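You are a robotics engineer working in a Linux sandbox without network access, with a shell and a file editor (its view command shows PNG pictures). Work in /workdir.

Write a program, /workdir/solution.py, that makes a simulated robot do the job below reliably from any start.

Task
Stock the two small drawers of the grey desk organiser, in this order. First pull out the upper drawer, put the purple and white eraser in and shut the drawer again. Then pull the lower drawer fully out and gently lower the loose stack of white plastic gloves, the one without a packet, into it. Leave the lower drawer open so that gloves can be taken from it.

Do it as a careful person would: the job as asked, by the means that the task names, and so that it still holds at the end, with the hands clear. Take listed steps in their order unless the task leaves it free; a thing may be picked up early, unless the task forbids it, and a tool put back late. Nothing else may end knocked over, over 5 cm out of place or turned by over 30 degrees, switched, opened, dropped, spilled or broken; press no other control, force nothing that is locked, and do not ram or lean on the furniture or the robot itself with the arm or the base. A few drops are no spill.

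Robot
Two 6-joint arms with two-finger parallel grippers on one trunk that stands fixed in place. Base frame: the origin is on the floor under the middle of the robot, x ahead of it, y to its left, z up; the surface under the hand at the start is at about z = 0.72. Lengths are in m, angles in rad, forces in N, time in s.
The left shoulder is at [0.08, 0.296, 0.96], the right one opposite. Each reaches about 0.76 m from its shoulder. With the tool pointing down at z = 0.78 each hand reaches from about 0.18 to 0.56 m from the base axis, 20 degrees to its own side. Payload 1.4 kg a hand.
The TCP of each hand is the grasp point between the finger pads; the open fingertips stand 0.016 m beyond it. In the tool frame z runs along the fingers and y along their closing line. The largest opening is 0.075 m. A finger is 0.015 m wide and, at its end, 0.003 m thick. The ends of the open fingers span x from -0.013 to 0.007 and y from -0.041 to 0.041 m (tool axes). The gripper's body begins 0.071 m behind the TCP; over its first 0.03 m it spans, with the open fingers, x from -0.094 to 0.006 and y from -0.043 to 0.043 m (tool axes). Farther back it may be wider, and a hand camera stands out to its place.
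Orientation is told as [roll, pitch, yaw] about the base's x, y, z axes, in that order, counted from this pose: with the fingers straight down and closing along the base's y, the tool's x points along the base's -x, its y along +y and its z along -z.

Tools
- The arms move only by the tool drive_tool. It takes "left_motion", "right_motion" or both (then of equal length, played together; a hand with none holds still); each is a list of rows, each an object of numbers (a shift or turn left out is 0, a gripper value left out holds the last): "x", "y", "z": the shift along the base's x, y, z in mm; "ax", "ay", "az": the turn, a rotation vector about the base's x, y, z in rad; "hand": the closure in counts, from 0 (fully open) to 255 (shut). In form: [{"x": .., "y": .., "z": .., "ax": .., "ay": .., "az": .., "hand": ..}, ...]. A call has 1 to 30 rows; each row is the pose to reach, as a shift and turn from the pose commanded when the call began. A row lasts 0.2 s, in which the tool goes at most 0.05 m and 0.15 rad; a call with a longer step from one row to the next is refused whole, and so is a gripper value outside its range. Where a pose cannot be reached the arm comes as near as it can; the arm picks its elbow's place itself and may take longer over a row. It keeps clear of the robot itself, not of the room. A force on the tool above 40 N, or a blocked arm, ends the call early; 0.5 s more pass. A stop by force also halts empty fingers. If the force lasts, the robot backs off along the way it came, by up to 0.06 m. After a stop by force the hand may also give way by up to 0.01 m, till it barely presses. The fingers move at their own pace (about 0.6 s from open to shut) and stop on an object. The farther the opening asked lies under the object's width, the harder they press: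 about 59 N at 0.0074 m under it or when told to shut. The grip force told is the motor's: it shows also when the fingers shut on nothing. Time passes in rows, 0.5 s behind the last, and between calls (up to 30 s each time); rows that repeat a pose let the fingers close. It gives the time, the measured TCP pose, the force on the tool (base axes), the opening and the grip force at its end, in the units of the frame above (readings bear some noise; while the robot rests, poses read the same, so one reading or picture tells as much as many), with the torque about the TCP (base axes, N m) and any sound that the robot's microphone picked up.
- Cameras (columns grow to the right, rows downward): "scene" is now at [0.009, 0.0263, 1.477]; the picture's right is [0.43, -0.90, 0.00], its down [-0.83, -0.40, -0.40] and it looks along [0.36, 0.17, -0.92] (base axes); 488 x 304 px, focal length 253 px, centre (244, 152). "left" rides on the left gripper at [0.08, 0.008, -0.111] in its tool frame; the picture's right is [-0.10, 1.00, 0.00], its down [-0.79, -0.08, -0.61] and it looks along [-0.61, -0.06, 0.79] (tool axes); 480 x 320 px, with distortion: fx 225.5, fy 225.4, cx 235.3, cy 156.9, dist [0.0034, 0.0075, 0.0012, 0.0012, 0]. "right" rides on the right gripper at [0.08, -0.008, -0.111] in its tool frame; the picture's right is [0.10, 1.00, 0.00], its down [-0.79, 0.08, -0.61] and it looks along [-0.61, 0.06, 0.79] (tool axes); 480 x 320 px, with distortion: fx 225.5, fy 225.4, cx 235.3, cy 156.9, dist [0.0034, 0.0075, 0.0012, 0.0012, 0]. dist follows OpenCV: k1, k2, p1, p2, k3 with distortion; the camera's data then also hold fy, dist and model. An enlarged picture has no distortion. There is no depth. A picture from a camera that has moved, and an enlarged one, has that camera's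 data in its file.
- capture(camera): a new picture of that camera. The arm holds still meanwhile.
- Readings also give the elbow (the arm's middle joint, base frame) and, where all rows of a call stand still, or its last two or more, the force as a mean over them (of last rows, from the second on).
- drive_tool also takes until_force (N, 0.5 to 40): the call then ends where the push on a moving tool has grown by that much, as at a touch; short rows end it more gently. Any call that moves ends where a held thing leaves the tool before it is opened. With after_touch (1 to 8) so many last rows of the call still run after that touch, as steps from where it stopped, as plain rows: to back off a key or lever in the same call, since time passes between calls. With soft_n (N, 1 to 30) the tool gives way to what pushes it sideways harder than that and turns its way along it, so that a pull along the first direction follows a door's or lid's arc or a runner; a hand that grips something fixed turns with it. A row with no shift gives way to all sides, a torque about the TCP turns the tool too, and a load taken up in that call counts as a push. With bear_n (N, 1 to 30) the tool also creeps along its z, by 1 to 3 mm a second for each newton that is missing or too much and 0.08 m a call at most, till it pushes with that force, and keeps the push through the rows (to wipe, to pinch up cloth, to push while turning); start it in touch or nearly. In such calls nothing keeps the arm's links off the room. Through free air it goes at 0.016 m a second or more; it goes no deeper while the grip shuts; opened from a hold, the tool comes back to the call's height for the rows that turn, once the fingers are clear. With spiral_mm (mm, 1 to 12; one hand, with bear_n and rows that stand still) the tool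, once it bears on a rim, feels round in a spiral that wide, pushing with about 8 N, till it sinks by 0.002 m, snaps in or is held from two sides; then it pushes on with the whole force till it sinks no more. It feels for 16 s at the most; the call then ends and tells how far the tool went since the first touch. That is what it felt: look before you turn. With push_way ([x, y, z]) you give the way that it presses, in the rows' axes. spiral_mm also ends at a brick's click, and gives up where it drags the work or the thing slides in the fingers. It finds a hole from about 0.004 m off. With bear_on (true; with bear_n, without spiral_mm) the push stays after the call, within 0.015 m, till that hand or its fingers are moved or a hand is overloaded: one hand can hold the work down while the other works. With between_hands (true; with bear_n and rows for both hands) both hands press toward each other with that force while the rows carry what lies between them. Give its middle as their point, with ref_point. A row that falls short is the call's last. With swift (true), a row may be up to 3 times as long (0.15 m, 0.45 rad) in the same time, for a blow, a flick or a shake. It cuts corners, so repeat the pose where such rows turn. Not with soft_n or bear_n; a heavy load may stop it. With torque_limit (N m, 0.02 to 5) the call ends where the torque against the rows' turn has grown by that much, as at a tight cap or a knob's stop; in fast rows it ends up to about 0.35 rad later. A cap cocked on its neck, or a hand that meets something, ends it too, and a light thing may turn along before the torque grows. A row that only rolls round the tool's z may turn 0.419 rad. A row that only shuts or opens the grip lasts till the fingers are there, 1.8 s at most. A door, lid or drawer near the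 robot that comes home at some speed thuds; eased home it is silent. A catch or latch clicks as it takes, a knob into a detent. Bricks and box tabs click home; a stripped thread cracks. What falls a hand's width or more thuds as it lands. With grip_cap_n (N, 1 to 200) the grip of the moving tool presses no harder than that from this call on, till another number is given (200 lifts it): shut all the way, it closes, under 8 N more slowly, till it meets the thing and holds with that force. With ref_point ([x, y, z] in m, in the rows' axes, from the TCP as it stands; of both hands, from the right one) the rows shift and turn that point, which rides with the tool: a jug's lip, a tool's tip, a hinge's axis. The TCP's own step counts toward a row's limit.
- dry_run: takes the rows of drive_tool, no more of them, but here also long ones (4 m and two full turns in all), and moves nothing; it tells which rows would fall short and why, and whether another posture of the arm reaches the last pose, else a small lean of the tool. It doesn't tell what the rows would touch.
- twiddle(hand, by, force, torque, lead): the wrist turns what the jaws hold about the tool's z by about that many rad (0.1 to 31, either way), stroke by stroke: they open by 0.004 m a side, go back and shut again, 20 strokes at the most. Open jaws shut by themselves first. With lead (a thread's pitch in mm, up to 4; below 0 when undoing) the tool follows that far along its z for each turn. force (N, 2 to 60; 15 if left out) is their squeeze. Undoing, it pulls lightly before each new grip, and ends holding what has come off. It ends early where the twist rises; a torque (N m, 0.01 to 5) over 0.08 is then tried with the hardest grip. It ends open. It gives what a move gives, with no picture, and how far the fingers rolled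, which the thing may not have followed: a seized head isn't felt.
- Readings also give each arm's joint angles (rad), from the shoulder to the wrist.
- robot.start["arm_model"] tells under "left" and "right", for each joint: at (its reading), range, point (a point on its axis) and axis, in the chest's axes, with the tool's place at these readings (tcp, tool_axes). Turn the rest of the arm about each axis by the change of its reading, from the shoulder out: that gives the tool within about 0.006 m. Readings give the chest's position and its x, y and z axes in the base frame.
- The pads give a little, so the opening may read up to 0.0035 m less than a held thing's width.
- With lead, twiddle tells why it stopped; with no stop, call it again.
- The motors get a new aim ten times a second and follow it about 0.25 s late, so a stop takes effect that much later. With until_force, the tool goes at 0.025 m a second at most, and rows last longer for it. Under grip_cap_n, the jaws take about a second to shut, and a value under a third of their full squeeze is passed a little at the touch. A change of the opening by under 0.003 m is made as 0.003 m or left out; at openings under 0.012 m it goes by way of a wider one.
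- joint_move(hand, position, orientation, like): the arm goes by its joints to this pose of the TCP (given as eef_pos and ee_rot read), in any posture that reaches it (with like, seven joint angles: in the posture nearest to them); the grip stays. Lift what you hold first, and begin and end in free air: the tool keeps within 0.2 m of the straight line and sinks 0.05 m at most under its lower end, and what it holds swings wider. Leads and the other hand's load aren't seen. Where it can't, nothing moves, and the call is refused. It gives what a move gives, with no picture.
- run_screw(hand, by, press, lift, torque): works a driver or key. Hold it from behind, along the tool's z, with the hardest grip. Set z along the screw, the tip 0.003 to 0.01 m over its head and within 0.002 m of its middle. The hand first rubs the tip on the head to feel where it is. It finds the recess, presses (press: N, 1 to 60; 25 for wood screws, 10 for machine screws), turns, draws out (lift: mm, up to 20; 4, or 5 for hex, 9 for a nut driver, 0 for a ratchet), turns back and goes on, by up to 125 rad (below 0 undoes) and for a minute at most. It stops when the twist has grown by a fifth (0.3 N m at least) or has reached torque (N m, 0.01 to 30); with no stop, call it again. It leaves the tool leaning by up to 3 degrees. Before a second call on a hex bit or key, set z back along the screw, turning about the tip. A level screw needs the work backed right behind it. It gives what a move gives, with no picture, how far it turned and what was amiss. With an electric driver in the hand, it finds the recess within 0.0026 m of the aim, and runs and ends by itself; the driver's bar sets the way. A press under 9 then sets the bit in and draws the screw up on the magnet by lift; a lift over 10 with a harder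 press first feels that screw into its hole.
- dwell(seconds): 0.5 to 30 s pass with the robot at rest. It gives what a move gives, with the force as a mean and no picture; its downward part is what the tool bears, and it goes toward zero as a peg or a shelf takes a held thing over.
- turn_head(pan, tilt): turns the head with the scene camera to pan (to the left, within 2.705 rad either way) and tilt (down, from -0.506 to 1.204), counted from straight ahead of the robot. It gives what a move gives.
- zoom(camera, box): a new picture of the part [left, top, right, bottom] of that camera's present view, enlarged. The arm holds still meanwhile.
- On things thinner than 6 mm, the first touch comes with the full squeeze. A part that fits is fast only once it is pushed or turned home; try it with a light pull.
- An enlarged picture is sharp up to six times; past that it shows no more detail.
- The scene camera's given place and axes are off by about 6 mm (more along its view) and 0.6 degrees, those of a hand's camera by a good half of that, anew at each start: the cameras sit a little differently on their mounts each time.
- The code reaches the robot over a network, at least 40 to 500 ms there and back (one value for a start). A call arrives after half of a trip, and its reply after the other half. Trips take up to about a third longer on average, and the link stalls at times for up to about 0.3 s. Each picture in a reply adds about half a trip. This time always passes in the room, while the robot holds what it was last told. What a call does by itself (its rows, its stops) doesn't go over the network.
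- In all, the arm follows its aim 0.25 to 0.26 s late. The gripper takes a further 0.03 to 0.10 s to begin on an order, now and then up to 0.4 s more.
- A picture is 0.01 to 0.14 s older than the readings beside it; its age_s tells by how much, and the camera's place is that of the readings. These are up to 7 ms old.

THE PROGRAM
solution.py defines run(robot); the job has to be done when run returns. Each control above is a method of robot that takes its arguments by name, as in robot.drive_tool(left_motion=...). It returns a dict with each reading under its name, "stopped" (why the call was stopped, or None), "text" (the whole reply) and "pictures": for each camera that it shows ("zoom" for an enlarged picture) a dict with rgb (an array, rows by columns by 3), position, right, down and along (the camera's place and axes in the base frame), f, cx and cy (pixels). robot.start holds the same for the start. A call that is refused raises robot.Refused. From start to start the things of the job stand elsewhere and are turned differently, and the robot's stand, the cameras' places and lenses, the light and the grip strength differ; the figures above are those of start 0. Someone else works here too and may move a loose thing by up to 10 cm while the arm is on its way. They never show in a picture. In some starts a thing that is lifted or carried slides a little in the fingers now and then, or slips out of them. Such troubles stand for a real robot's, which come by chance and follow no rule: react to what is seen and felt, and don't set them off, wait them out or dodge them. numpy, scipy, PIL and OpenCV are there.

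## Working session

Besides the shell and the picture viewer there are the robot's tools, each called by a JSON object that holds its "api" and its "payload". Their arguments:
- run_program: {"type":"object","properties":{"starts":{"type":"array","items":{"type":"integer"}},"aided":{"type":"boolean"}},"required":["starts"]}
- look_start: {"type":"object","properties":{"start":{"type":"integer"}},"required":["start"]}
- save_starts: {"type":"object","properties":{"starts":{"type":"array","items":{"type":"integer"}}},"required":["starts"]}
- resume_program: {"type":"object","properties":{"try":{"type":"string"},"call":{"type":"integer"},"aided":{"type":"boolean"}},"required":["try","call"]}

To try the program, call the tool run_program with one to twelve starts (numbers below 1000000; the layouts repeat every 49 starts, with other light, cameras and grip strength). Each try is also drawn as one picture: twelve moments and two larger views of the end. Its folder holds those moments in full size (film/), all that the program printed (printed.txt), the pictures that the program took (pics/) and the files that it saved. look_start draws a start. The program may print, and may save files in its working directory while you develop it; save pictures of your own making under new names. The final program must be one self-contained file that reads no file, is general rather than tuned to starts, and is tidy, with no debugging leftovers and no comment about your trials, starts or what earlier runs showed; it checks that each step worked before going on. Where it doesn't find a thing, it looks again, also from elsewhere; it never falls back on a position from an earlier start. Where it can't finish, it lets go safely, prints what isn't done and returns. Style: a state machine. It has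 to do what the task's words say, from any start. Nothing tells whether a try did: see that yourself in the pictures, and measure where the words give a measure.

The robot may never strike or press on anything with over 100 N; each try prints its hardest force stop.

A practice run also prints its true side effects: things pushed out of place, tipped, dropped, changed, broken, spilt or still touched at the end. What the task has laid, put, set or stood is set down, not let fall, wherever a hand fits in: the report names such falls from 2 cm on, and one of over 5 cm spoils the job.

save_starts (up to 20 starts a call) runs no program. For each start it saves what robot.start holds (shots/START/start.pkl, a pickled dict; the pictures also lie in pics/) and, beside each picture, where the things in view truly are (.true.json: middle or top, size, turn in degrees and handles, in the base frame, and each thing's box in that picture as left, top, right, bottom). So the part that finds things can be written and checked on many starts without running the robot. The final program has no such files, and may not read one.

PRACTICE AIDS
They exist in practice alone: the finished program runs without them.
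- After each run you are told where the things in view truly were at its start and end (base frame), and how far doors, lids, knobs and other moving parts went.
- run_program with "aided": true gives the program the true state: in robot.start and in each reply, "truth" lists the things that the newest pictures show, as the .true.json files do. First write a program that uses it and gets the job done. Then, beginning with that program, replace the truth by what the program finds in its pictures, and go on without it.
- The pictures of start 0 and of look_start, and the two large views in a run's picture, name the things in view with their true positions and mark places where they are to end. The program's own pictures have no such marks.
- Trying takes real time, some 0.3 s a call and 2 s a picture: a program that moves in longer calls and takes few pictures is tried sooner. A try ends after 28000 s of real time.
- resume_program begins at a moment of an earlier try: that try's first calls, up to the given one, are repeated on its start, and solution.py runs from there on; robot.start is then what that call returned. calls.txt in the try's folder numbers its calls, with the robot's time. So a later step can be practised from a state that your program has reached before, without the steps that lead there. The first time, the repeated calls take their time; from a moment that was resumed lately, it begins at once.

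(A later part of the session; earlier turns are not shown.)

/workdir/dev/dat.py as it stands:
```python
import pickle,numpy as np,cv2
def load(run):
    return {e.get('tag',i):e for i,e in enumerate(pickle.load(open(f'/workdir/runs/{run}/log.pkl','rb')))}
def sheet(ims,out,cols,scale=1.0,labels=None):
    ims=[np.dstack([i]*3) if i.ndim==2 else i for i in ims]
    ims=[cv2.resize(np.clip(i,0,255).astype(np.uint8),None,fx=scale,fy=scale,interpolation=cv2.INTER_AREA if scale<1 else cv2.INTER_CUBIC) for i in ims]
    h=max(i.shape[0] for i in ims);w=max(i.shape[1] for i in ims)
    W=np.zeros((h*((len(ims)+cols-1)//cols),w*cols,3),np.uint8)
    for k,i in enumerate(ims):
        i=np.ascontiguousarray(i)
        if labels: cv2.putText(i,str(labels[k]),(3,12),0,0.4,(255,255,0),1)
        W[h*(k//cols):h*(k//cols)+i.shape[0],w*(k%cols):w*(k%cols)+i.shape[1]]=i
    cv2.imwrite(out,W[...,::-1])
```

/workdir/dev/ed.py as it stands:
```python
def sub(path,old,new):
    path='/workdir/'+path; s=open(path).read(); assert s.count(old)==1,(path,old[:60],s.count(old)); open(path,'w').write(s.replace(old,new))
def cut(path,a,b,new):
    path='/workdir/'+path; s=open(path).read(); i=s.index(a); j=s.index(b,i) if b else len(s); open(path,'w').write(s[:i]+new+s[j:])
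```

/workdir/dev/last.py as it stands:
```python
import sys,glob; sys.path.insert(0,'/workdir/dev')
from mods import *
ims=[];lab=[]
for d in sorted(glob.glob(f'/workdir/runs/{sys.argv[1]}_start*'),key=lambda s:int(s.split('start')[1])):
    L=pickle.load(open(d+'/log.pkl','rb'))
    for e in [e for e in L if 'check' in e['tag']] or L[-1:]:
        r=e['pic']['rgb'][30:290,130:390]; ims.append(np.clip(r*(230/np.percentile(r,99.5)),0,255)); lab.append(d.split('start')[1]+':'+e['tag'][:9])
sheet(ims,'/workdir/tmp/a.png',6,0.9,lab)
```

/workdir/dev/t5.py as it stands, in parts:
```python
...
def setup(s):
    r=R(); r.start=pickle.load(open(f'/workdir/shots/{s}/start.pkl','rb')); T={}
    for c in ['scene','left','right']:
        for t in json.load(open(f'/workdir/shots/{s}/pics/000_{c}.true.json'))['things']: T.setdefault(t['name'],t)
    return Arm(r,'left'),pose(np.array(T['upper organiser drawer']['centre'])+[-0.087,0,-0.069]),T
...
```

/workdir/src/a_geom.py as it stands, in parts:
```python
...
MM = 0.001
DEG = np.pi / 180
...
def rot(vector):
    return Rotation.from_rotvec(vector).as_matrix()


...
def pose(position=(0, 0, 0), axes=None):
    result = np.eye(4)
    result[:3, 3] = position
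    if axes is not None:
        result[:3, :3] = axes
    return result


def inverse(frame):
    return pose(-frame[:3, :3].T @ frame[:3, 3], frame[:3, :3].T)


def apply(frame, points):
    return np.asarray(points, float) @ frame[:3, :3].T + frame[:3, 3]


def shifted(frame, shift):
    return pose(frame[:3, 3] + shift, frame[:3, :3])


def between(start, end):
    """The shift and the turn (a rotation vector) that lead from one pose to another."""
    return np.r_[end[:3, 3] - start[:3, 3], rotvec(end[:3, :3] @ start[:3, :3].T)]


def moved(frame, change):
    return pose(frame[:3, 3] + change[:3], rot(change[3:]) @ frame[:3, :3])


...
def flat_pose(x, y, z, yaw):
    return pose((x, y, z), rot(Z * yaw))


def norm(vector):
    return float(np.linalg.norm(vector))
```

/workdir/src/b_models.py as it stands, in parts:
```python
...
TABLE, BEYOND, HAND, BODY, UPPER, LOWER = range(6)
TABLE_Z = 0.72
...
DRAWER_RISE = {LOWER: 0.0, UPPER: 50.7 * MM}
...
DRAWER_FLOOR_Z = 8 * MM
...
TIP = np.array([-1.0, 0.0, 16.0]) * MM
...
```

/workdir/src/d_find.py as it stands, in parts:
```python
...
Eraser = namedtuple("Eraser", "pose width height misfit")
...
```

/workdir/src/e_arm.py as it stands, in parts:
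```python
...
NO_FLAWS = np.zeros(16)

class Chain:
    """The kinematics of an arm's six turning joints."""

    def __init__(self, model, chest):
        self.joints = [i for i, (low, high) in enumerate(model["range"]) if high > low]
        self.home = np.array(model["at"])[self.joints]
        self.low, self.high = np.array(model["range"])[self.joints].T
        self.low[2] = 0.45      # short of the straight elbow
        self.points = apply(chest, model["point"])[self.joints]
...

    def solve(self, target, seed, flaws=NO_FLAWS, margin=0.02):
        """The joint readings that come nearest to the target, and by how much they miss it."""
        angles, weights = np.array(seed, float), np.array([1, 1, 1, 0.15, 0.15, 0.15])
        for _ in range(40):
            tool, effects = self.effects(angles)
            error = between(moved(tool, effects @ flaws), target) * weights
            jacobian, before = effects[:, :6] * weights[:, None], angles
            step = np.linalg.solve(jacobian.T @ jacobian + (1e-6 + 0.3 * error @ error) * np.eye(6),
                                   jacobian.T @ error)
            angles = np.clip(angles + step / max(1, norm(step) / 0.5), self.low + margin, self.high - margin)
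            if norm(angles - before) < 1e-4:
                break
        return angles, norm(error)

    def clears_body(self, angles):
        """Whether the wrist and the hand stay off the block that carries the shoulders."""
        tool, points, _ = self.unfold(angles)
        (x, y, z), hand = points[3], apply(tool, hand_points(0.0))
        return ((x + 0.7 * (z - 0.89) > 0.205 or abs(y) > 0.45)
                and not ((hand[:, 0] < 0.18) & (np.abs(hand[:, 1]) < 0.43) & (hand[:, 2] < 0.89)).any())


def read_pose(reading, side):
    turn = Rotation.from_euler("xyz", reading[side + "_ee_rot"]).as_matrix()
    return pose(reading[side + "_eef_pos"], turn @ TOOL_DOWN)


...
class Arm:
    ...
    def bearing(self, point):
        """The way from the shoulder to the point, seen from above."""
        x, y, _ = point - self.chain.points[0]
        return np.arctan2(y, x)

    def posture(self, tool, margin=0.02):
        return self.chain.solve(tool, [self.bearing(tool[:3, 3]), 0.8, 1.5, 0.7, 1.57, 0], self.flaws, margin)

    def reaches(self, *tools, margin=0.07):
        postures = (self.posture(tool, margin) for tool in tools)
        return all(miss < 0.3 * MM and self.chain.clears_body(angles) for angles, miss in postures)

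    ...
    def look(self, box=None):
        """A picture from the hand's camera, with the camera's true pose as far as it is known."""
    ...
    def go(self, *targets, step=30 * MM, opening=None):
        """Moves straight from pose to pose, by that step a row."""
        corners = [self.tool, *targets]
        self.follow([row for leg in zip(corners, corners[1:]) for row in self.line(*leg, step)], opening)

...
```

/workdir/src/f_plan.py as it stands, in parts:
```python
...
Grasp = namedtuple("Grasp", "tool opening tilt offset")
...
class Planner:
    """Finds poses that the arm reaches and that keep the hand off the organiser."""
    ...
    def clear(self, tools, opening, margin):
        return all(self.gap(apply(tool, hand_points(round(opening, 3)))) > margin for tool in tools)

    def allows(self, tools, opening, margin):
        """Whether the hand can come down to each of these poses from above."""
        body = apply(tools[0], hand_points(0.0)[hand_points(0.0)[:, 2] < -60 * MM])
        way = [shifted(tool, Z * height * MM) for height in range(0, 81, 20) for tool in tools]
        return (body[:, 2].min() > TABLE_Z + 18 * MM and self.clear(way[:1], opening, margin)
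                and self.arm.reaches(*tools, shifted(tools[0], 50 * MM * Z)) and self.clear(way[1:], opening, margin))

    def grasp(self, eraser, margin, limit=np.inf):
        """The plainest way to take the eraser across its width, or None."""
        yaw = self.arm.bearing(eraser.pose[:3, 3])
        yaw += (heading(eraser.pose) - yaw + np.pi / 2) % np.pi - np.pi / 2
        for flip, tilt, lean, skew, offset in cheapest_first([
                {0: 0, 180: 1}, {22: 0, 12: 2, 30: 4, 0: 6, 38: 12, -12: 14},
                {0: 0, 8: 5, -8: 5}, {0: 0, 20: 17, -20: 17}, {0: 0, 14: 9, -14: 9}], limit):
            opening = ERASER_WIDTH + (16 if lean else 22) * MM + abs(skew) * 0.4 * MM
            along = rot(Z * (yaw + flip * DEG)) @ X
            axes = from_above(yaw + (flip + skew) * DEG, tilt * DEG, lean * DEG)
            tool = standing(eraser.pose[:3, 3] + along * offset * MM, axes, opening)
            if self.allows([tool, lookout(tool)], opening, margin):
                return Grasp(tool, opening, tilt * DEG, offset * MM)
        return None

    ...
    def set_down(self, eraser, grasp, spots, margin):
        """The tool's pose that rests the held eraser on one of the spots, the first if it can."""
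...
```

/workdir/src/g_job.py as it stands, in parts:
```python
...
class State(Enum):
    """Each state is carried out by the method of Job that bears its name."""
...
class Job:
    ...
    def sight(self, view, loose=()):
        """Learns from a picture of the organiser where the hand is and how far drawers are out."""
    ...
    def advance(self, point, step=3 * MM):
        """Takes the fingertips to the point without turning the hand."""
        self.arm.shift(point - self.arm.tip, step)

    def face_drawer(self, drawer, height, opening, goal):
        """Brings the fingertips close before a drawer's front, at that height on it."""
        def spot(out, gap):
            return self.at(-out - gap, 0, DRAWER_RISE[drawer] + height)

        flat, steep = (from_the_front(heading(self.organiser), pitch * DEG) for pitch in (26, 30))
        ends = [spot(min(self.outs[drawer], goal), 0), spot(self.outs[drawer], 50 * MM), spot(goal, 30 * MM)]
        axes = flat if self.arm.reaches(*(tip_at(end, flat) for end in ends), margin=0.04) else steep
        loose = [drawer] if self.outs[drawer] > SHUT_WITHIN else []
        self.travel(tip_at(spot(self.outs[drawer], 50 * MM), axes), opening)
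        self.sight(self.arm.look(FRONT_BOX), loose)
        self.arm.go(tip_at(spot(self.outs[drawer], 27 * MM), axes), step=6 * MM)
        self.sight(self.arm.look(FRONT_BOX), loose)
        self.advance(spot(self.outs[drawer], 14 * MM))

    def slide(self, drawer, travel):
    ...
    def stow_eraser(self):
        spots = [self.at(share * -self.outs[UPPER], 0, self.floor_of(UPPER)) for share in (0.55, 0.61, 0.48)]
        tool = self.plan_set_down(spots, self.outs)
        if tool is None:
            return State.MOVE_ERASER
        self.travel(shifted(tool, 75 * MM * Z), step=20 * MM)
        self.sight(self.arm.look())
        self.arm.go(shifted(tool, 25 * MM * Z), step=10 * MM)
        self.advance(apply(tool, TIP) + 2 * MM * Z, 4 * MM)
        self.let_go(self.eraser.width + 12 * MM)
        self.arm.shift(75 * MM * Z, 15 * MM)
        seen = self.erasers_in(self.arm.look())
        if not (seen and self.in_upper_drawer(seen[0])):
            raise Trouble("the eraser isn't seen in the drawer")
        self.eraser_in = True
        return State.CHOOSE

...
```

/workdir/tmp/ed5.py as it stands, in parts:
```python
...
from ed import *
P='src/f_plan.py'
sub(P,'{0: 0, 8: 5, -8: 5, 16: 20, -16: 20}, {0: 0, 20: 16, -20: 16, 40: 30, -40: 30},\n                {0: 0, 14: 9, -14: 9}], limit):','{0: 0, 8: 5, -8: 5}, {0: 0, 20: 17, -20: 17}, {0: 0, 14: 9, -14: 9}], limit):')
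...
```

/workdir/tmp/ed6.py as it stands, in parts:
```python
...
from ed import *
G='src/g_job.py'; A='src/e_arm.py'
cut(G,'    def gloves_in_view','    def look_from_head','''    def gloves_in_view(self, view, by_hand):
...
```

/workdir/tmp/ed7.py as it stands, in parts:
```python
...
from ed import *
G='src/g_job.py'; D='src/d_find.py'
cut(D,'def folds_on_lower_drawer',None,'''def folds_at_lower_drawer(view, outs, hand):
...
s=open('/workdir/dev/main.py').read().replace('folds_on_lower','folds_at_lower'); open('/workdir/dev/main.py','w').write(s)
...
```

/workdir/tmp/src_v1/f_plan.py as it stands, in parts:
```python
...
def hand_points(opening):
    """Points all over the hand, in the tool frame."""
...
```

```bash
cd /workdir && cat > dev/calls.py <<'E'
import pickle,numpy as np,sys
np.set_printoptions(precision=3,suppress=True,linewidth=200)
C=pickle.load(open(f'/workdir/runs/{sys.argv[1]}/calls.pkl','rb'))
for i in range(int(sys.argv[2])-1,int(sys.argv[3])):
    n,kw,r=C[i]
    rows=kw.get('left_motion')
    if not rows: print(i+1,n); continue
    print(i+1,len(rows),[round(v,2 if j>2 else 1) for j,v in enumerate(rows[-1].values())],np.array(r['left_eef_pos']),np.array(r['left_joint angles'])[[0,1,3,4,5,6]],r['left_wrist_force'])
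E
python3 dev/calls.py 022_start80 10 18; python3 dev/calls.py 022_start80 78 87;  python3 dev/calls.py 022_start80 95 101; python3 -c "
import pickle;s=pickle.load(open('/workdir/runs/022_start80/start.pkl','rb'));print(s['arm_model']['left']['range'])"
```

```text
10 24 [108.8, 10.2, -124.2, 1.13, -0.41, -1.02] [0.601 0.234 0.825] [ 0.26   0.768  2.033 -0.744  1.768 -1.389] [-2.8, 0.3, 2.7]
11 zoom
12 6 [21.0, 7.7, -4.4, 0.0, -0.0, 0.0] [0.624 0.241 0.821] [ 0.232  0.829  1.934 -0.714  1.751 -1.41 ] [-2.2, 0.1, 1.9]
13 zoom
14 6 [13.2, 1.5, -0.1, 0.0, 0.0, -0.01] [0.637 0.244 0.824] [ 0.218  0.85   1.874 -0.682  1.733 -1.417] [-2.6, 1.1, 1.9]
15 5 [10.1, 0.2, -0.5, -0.0, -0.01, -0.0] [0.648 0.244 0.826] [ 0.213  0.874  1.824 -0.67   1.73  -1.424] [-3.7, -0.4, 1.7]
16 2 [0.0, 0.0, 0.0, 0.0, 0.0, 0.0] [0.648 0.244 0.824] [ 0.213  0.88   1.817 -0.661  1.728 -1.424] [-4.2, 0.9, 2.4]
17 dwell
18 2 [0.0, 0.0, 0.0, 0.0, 0.0, 0.0] [0.652 0.243 0.831] [ 0.211  0.88   1.815 -0.693  1.73  -1.426] [-3.1, -0.6, 2.0]
78 5 [3.6, -0.8, 63.6, -0.0, -0.01, 0.0] [0.632 0.245 0.873] [ 0.206  0.688  1.899 -0.529  1.691 -1.454] [-0.6, 1.3, -2.6]
79 14 [-24.7, -0.5, -107.6, -0.02, -0.02, 0.02] [0.609 0.246 0.782] [ 0.22   0.93   1.997 -0.894  1.716 -1.421] [-3.7, 1.5, 3.7]
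80 zoom
81 7 [20.2, 3.2, -14.5, 0.01, 0.02, -0.01] [0.63  0.246 0.769] [ 0.206  1.009  1.881 -0.862  1.7   -1.428] [-3.6, -0.9, 2.2]
82 zoom
83 7 [11.3, 2.2, -4.6, 0.0, 0.01, -0.0] [0.642 0.249 0.764] [ 0.192  1.04   1.81  -0.805  1.682 -1.433] [-5.3, -0.3, 3.8]
84 7 [9.9, -0.4, 0.4, 0.0, 0.01, 0.0] [0.649 0.249 0.759] [ 0.192  1.054  1.756 -0.733  1.684 -1.433] [-5.3, 0.6, 2.6]
85 2 [0.0, 0.0, 0.0, 0.0, 0.0, 0.0] [0.652 0.248 0.763] [ 0.192  1.054  1.744 -0.73   1.684 -1.435] [-1.5, 0.6, 1.4]
86 dwell
87 2 [0.0, 0.0, 0.0, 0.0, 0.0, 0.0] [0.65  0.248 0.758] [ 0.194  1.059  1.744 -0.721  1.684 -1.436] [-1.8, -0.8, 1.0]
95 21 [138.3, -130.0, -153.4, 0.46, -0.3, -0.73] [0.609 0.248 0.772] [ 0.215  0.96   1.986 -0.902  1.707 -1.431] [-5.3, 1.3, 5.4]
96 zoom
97 6 [24.4, 2.4, -2.7, -0.0, 0.0, -0.0] [0.634 0.247 0.772] [ 0.202  1.007  1.868 -0.845  1.693 -1.436] [-3.3, 0.2, 1.6]
98 zoom
99 7 [12.5, 1.3, -1.8, -0.0, 0.0, -0.0] [0.646 0.248 0.77 ] [ 0.195  1.037  1.803 -0.812  1.686 -1.44 ] [-4.3, -0.3, 3.4]
100 6 [10.1, 0.2, -0.7, -0.0, 0.0, -0.0] [0.655 0.248 0.767] [ 0.19   1.061  1.749 -0.773  1.681 -1.442] [-4.8, 0.0, 2.2]
101 2 [0.0, 0.0, 0.0, 0.0, 0.0, 0.0] [0.657 0.248 0.77 ] [ 0.188  1.061  1.744 -0.78   1.677 -1.447] [-3.2, -0.6, 1.0]
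[[-2.58309, 3.01942], [-1.53589, 2.05949], [0.0, 0.0], [0.03491, 3.05433], [-1.53589, 1.53589], [0.03491, 3.10669], [-2.05949, 2.05949]]
```

```bash
cd /workdir && cat dev/mods.py | head -30; python3 - <<'E'
import glob,re,numpy as np
np.set_printoptions(precision=1,suppress=True,linewidth=200)
E=[]
for d in sorted(glob.glob('/workdir/runs/01[78]_*')+glob.glob('/workdir/runs/022_*')):
    st=''
    for l in open(d+'/trace.txt'):
        if l.startswith('=='): st=l.split()[1]
        if ' grip ' in l and st.startswith('open'):
            a=np.array(re.search(r'\[(.*?)\]',l).group(1).split(),float); w=float(l.split()[-3])
            z=a[2]-(101.3 if st=='open_upper' else 50.6)
            if a[0]>-15: E.append((a[0],a[1],z,w))
E=np.array(E); print(len(E)); print(np.percentile(E,[0,5,25,50,75,95,100],axis=0)); print(E[np.abs(E[:,2]+2.5)>2.5])
E
```

```text
import glob,sys,pickle,time
sys.path.insert(0,'/workdir/dev')
for _f in sorted(glob.glob('/workdir/src/*.py')): exec(compile(open(_f).read(),_f,'exec'))
from dat import load,sheet
np.set_printoptions(precision=2,suppress=True,linewidth=170)
def overlay(view,faces,k=2,table=True):
    im=cv2.resize(np.clip(view.rgb*(200/np.percentile(view.rgb,99)),0,255).astype(np.uint8),None,fx=k,fy=k,interpolation=cv2.INTER_CUBIC)
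    big=View(im,view.pose,view.f*k,view.cx*k,view.cy*k)
    im[cv2.Canny((np.clip(draw(faces,big,1,table).shade,0,1.25)*200).astype(np.uint8),15,25)>0]=(255,60,0)
    return im
73
[[ -8.4  -0.9 -11.5   0. ]
 [ -6.9  -0.6  -5.1   2.7]
 [ -6.1   0.1  -4.3   3.1]
 [ -5.6   0.7  -3.8   3.2]
 [ -4.9   1.1  -3.4   3.7]
 [ -4.1   1.8  -2.2   4.3]
 [  0.6   2.9   6.    4.7]]
[[ -6.3   1.1  -5.2   3.1]
 [ -0.9   0.7   2.6   1. ]
 [ -6.8   0.7  -5.2   3.2]
 [ -4.5   1.6  -5.2   3.9]
 [  0.6  -0.5   6.    0. ]
 [ -8.4   1.1 -11.5   0. ]
 [ -5.9   0.4  -5.1   4.1]]
```

```bash
cd /workdir && cat > dev/p1.py <<'E'
from mods import *
# per start: signed lag of each joint behind its accumulated command, after moves in free air
def lags(d):
    C=pickle.load(open(d+'/calls.pkl','rb')); S=pickle.load(open(d+'/start.pkl','rb'))
    ch=Chain(S['arm_model']['left'],pose(S['chest position']))
    def ang(r): return ch.solve(read_pose(r,'left'),np.array(r['left_joint angles'])[ch.joints],margin=-1)[0]
    q=ang(S); cmd=read_pose(S,'left'); c=q.copy(); out=[]
    for n,kw,r in C:
        rows=kw.get('left_motion')
        if not rows: continue
        if 'bear_n' in kw or r['stopped']: break
        cs=[c]
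        for row in rows:
            T=moved(cmd,np.array([row[k] for k in('x','y','z','ax','ay','az')])*[MM,MM,MM,1,1,1]); cs.append(ch.solve(T,cs[-1],margin=-1)[0])
        cmd=T; c=cs[-1]; q=ang(r); cs=np.array(cs)
        back=cs[-1]-cs[max(0,len(cs)-6)]
        out.append((c-q,back))
    return out
for d in sorted(glob.glob('/workdir/runs/022_*')):
    o=lags(d); print(d[-2:],len(o))
    if d[-2:] in('80','81'):
        for l,b in o: print('   ',(l*1e3).round(0),(b*1e3).round(0))
E
cd dev && python3 p1.py
```

```text
57 15
58 5
60 14
63 16
64 15
72 8
73 14
77 6
79 16
80 29
    [-1.  4. -8. -4. -1.  6.] [-161.   87.  -98.  -38.   15.   62.]
    [  7.  14. -16.  -6.   0.  -1.] [ 139.  171. -115. -146.  -41.  -45.]
    [ -3.  10. -10.   1.   1.  -3.] [ -11.  123.  -26. -177.   -0. -217.]
    [-5.  7. -3.  1. -5.  0.] [-21.  43. -65.  13.  -8. -10.]
    [-2. 12. -8.  9. -5. -5.] [ -8.  17. -38.  20.  -7.  -4.]
    [ -4.  14.  -4.   6. -10.  -1.] [ -6.  27. -48.  12.  -8.  -4.]
    [-3. 11. -1. -0. -7. -1.] [ 0. -0. -0.  0.  0.  0.]
    [-2. 10.  3. 31. -8.  0.] [-0.  0. -0.  0. -0. -0.]
    [  5. -17.   6.  -2.   6.   9.] [  18. -104.  122.  -46.   22.   11.]
    [ -1.   8. -12.   7.  -3.  11.] [-154.   33. -108.  140.  -48.   62.]
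    [-4.  8. -9.  4. -3.  5.] [-120.   78. -139.  119.  -24.   48.]
    [ 2. 15. -1. -5.  4. -9.] [ 171.  170.   63. -377.   44. -261.]
    [ 2. 10. -8. -5. -8. -6.] [  31.  180.  -98. -179.  -52. -179.]
    [-5. 13. -8.  3. -8. -7.] [-13.  32. -79.  40. -25.  -8.]
    [ -5.  13. -10.   9.  -4.  -6.] [ -9.  16. -39.  22.  -8.  -4.]
    [ -4.   9. -10.   7.  -9.  -9.] [ -5.  17. -38.  20.  -4.  -2.]
    [-2.  9. -2.  8. -4. -9.] [ 0.  0. -0.  0.  0.  0.]
    [  2. -14.   6.  24.   8.   6.] [ 14. -45. 110. -65.  13.   7.]
    [  2. -15.  10.  12.   4.   6.] [ 19. -33.  96. -61.  17.   9.]
    [  3. -13.   5.  11.   5.   5.] [ 0.  0. -0. -0.  0.  0.]
    [  5. -18.   3.   6.   4.   7.] [ 20. -76.  86.  -7.  17.   9.]
    [-8.  7. -5.  4. -6.  0.] [-45.  25. -66. 129.   1. 189.]
    [-2.  8. -3.  4.  3. 10.] [-41.  27. -49.  90.   7. 190.]
    [-2. 10. -9.  5.  4.  7.] [-22.  26. -38.  71.   6. 164.]
    [ 3.  8. -1. -7. -3.  2.] [  9.   2.   3. -12. -12.   1.]
    [ -7. -15.  10.  -4.  -6. -11.] [ -30.  -46.   68.  -17.  -95. -424.]
    [ -3. -13.   1.   9.  -7. -13.] [ -41.  -32.   55.  -10.  -56. -279.]
    [ 1.  7.  1.  7. -8. -0.] [  50.   51.   62. -128.   -3.   46.]
    [ 1.  9. -3. -3. -9.  1.] [  1.  29.  -7. -28.  -1.   1.]
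81 14
    [-5.  5. -7. -3.  1.  5.] [-213.  123. -133.  -33.   16.    4.]
    [ 3.  9. -9. -6. -4. -6.] [ 136.  171. -117. -142.  -34.  -40.]
    [ -4.  16.  -8. -13.   2.  -8.] [ -10.  126.  -31. -185.   10. -222.]
    [ -3.  16. -16.  11.   1.  -6.] [-14.  36. -78.  38.  -5.  -5.]
    [ -5.  14. -10.   8.  -5.  -9.] [ -6.  21. -45.  23.  -5.  -3.]
    [ -7.  15. -15.  -6. -10. -12.] [ -7.  16. -33.  16.  -6.  -3.]
    [-4. 11. -7.  1. -6. -2.] [ 0.  0. -0.  0.  0.  0.]
    [  0. -12.   9.   5.   6.   8.] [ 25. -43. 104. -56.  22.  13.]
    [  4. -10.  10.  -8.   5.   9.] [ 34. -35.  91. -49.  29.  18.]
    [  2. -10.   5.  -6.   1.   6.] [ 0.  0. -0.  0.  0.  0.]
    [  3. -12.   8.  -4.   2.  -1.] [ 34. -75.  76.  19.  30.  19.]
    [-4. -9. -6.  6. -6.  2.] [-35.  -2.  -4.  61. -24. 141.]
    [-6.  6.  3. -3. -3. -4.] [ -32.  146.   36. -184.   -9.  -19.]
    [ 3.  9.  4. -6.  8.  6.] [  3.  39.   6. -45.   5.   8.]
82 15
```

```bash
cd /workdir && cat dev/ed.py && python3 - <<'E'
import sys; sys.path.insert(0,'dev')
from ed import *
cut('src/e_arm.py','    def solve(self, target','    def clears_body','''    def solve(self, target, seed, flaws=NO_FLAWS, margin=0.02):
        """The joint readings that come nearest to the target, and by how much they miss it."""
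        angles, weights = np.array(seed, float), np.array([1, 1, 1, 0.15, 0.15, 0.15])
        low, high = self.low + margin, self.high - margin
        for _ in range(40):
            tool, effects = self.effects(angles)
            error = between(moved(tool, effects @ flaws), target) * weights
            jacobian, before = effects[:, :6] * weights[:, None], angles
            step = damped_step(jacobian, error)
            at_limit = np.where(step < 0, angles <= low, angles >= high)
            if at_limit.any():
                step = damped_step(jacobian * ~at_limit, error)
            angles = np.clip(angles + step / max(1, norm(step) / 0.5), low, high)
            if norm(angles - before) < 1e-4:
                break
        return angles, norm(error)

''')
sub('src/e_arm.py','class Chain:','''def damped_step(jacobian, error):
    return np.linalg.solve(jacobian.T @ jacobian + (1e-6 + 0.3 * error @ error) * np.eye(6), jacobian.T @ error)


class Chain:''')
E
sed -n 10,20p src/e_arm.py; sed -n 50,75p src/e_arm.py; cat dev/t5.py | head -20; cd dev; time python3 t6.py
```

```text
def sub(path,old,new):
    path='/workdir/'+path; s=open(path).read(); assert s.count(old)==1,(path,old[:60],s.count(old)); open(path,'w').write(s.replace(old,new))
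def cut(path,a,b,new):
    path='/workdir/'+path; s=open(path).read(); i=s.index(a); j=s.index(b,i) if b else len(s); open(path,'w').write(s[:i]+new+s[j:])
FLAW_DRIFT = FLAW_UNITS * (0.3, 0.2, 0.2, 0.4, 0.4, 0.4, 0, 0, 0, 0, 0, 0, 2, 2, 1, 0.4)
NO_FLAWS = np.zeros(16)


def damped_step(jacobian, error):
    return np.linalg.solve(jacobian.T @ jacobian + (1e-6 + 0.3 * error @ error) * np.eye(6), jacobian.T @ error)


class Chain:
    """The kinematics of an arm's six turning joints."""

        stand[:2, 3] = 0.2 - tool[1, 3], tool[0, 3] - 0.6
        return tool, np.hstack([jacobian, np.kron(np.eye(2), tool[:3, :3]), stand])

    def forward(self, angles, flaws=NO_FLAWS):
        tool, effects = self.effects(angles)
        return moved(tool, effects @ flaws)

    def solve(self, target, seed, flaws=NO_FLAWS, margin=0.02):
        """The joint readings that come nearest to the target, and by how much they miss it."""
        angles, weights = np.array(seed, float), np.array([1, 1, 1, 0.15, 0.15, 0.15])
        low, high = self.low + margin, self.high - margin
        for _ in range(40):
            tool, effects = self.effects(angles)
            error = between(moved(tool, effects @ flaws), target) * weights
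            jacobian, before = effects[:, :6] * weights[:, None], angles
            step = damped_step(jacobian, error)
            at_limit = np.where(step < 0, angles <= low, angles >= high)
            if at_limit.any():
                step = damped_step(jacobian * ~at_limit, error)
            angles = np.clip(angles + step / max(1, norm(step) / 0.5), low, high)
            if norm(angles - before) < 1e-4:
                break
        return angles, norm(error)

    def clears_body(self, angles):
        """Whether the wrist and the hand stay off the block that carries the shoulders."""
from mods import *
import json
class R: pass
def setup(s):
    r=R(); r.start=pickle.load(open(f'/workdir/shots/{s}/start.pkl','rb')); T={}
    for c in ['scene','left','right']:
        for t in json.load(open(f'/workdir/shots/{s}/pics/000_{c}.true.json'))['things']: T.setdefault(t['name'],t)
    return Arm(r,'left'),pose(np.array(T['upper organiser drawer']['centre'])+[-0.087,0,-0.069]),T
def desc(g):
    if g is None: return 'NONE'
    return 'tilt %d off %d lean %d'%(round(g.tilt/DEG),round(g.offset/MM),round(np.arcsin(g.tool[2,1])/DEG))
if __name__=='__main__':
  for s in range(49):
    a,O,T=setup(s); e=T.get('eraser')
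    if not e: continue
    E=Eraser(flat_pose(*e['centre'][:2],0.72,e['yaw']*DEG),.0215,.012,0); t0=time.time()
    P=Planner(a,O,{UPPER:.135,LOWER:0}); g=P.grasp(E,0.014,16); P0=Planner(a,O,{UPPER:0,LOWER:0}); g0=g or P0.grasp(E,0.009) or P0.grasp(E,.004)
    t=g and P.set_down(E,g,[apply(O,(-x*MM,0,DRAWER_RISE[UPPER]+DRAWER_FLOOR_Z)) for x in (74,82,65)],0.011)
    G=np.array(T['loose stack of plastic gloves']['centre']); p=Planner(a,O,{UPPER:0,LOWER:.145}).pinch(G,0.07,[0.075],0.01)
    if not g or t is None or not p or abs(np.arccos(-t[2,2])-g.tilt)>.01: print(s,desc(g),'' if g else desc(g0),'place',None if t is None else (round(np.arccos(-t[2,2])/DEG),round(apply(inverse(O)@t,TIP)[0]/MM)),'pinch',p and round(np.arccos(-p[0][2,2])/DEG),'%.1fs'%(time.time()-t0))
Counter({'g0': 359, 'easy': 311, 'move': 65, 'drag': 7, 'g1': 3, 'NONE': 1}) 4.0
NONE 9 [0.73 0.24] [123. 101.] -98 3.5
real	0m39.869s
user	1m1.207s
sys	0m13.993s
```

```bash
cd /workdir && python3 - <<'E'
import sys; sys.path.insert(0,'dev')
from ed import *
cut('src/f_plan.py','    def allows(','    def grasp(','''    def allows(self, tools, opening, margin):
        """Whether the hand can come down to each of these poses from above, with that much to spare."""
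        points, first = hand_points(0.0), tools[0]
        if apply(first, points[points[:, 2] < -60 * MM])[:, 2].min() < TABLE_Z + 18 * MM:
            return False
        way = [shifted(tool, Z * height * MM) for height in range(0, 81, 20) for tool in tools]
        farther = shifted(first, rot(Z * self.arm.bearing(first[:3, 3])) @ (margin, 0, 50 * MM))
        return (self.clear(way[:1], opening, margin) and self.arm.reaches(*tools, farther)
                and self.clear(way[1:], opening, margin))

''')
E
cd dev; cat > t7.py <<'E'
from t5 import *
seen=set()
for s in range(49):
    a,O,T=setup(s); key=tuple(O[:2,3].round(2))
    if key in seen: continue
    seen.add(key); r=[]
    for tilt in (22,12,30,0,38,-12):
        E=Eraser(flat_pose(0,0,0,0),.0215,.012,0); g=Grasp(None,0,tilt*DEG,0)
        P=Planner(a,O,{UPPER:.138,LOWER:0})
        sp=[apply(O,(-x*.138,0,DRAWER_RISE[UPPER]+DRAWER_FLOOR_Z)) for x in (.55,.61,.48)]
        t=P.set_down(E,g,sp,.011); m=''
        if t is None: t=P.set_down(E,g,sp,.006); m='*'
        r.append('NONE' if t is None else '%d>%d@%d e%.2f%s'%(tilt,round(np.arccos(-t[2,2])/DEG),apply(inverse(O)@t,TIP)[0]/MM,a.posture(shifted(t,.075*Z))[0][2],m))
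    print(key,r)
E
python3 t7.py; python3 t6.py
```

```text
(np.float64(0.56), np.float64(0.19)) ['22>22@-75 e1.66', '12>12@-75 e1.38', '30>22@-76 e1.65', '0>8@-75 e1.24', '38>30@-76 e1.84', '-12>4@-74 e1.08']
(np.float64(0.61), np.float64(0.19)) ['22>22@-75 e1.36', '12>12@-75 e1.00', '30>22@-76 e1.35', '0>8@-75 e0.77', '38>30@-76 e1.59', '-12>12@-74 e0.93']
(np.float64(0.61), np.float64(0.24)) ['22>22@-75 e1.43', '12>12@-75 e1.08', '30>22@-76 e1.42', '0>8@-75 e0.88', '38>30@-76 e1.65', '-12>4@-82 e0.73']
(np.float64(0.56), np.float64(0.24)) ['22>22@-75 e1.72', '12>12@-75 e1.45', '30>22@-76 e1.71', '0>8@-75 e1.32', '38>30@-76 e1.90', '-12>4@-74 e1.17']
(np.float64(0.56), np.float64(0.14)) ['22>22@-75 e1.56', '12>12@-75 e1.27', '30>22@-76 e1.55', '0>8@-75 e1.12', '38>30@-76 e1.74', '-12>4@-74 e0.94']
(np.float64(0.61), np.float64(0.14)) ['22>22@-75 e1.25', '12>12@-75 e0.84', '30>22@-76 e1.24', '0>8@-83 e0.68', '38>30@-76 e1.49', '-12>12@-74 e0.76']
(np.float64(0.66), np.float64(0.24)) ['22>22@-75 e1.05', '12>20@-75 e0.94', '30>22@-76 e1.04', '0>16@-74 e0.67', '38>30@-76 e1.34', 'NONE']
(np.float64(0.66), np.float64(0.14)) ['22>22@-75 e0.80', '12>20@-75 e0.63', '30>22@-76 e0.78', '0>24@-73 e0.84', '38>30@-76 e1.15', 'NONE']
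(np.float64(0.66), np.float64(0.19)) ['22>22@-75 e0.96', '12>20@-75 e0.84', '30>22@-76 e0.95', '0>16@-82 e0.66', '38>30@-76 e1.27', 'NONE']
Counter({'g0': 356, 'easy': 308, 'move': 68, 'drag': 7, 'g1': 6, 'NONE': 1}) 3.9
NONE 9 [0.73 0.24] [123. 101.] -98 3.6
```

```bash
cd /workdir && python3 - <<'E'
import sys; sys.path.insert(0,'dev')
from ed import *
sub('src/g_job.py','''        self.advance(spot(self.outs[drawer], 14 * MM))
''','''        ready = spot(self.outs[drawer], 14 * MM)
        for _ in range(3):
            if norm(ready - self.arm.tip) > 3 * MM:
                self.advance(ready)
''')
sub('src/g_job.py','''        self.sight(self.arm.look())
        self.arm.go(shifted(tool, 25 * MM * Z), step=10 * MM)
''','''        self.sight(self.arm.look())
        if not self.arm.reaches(tool):
            return State.STOW_ERASER
        self.arm.go(shifted(tool, 25 * MM * Z), step=10 * MM)
''')
E
dev/build.sh dev/rec.py dev/main.py; python3 dev/last.py 022
```

```text
1698 solution.py
```

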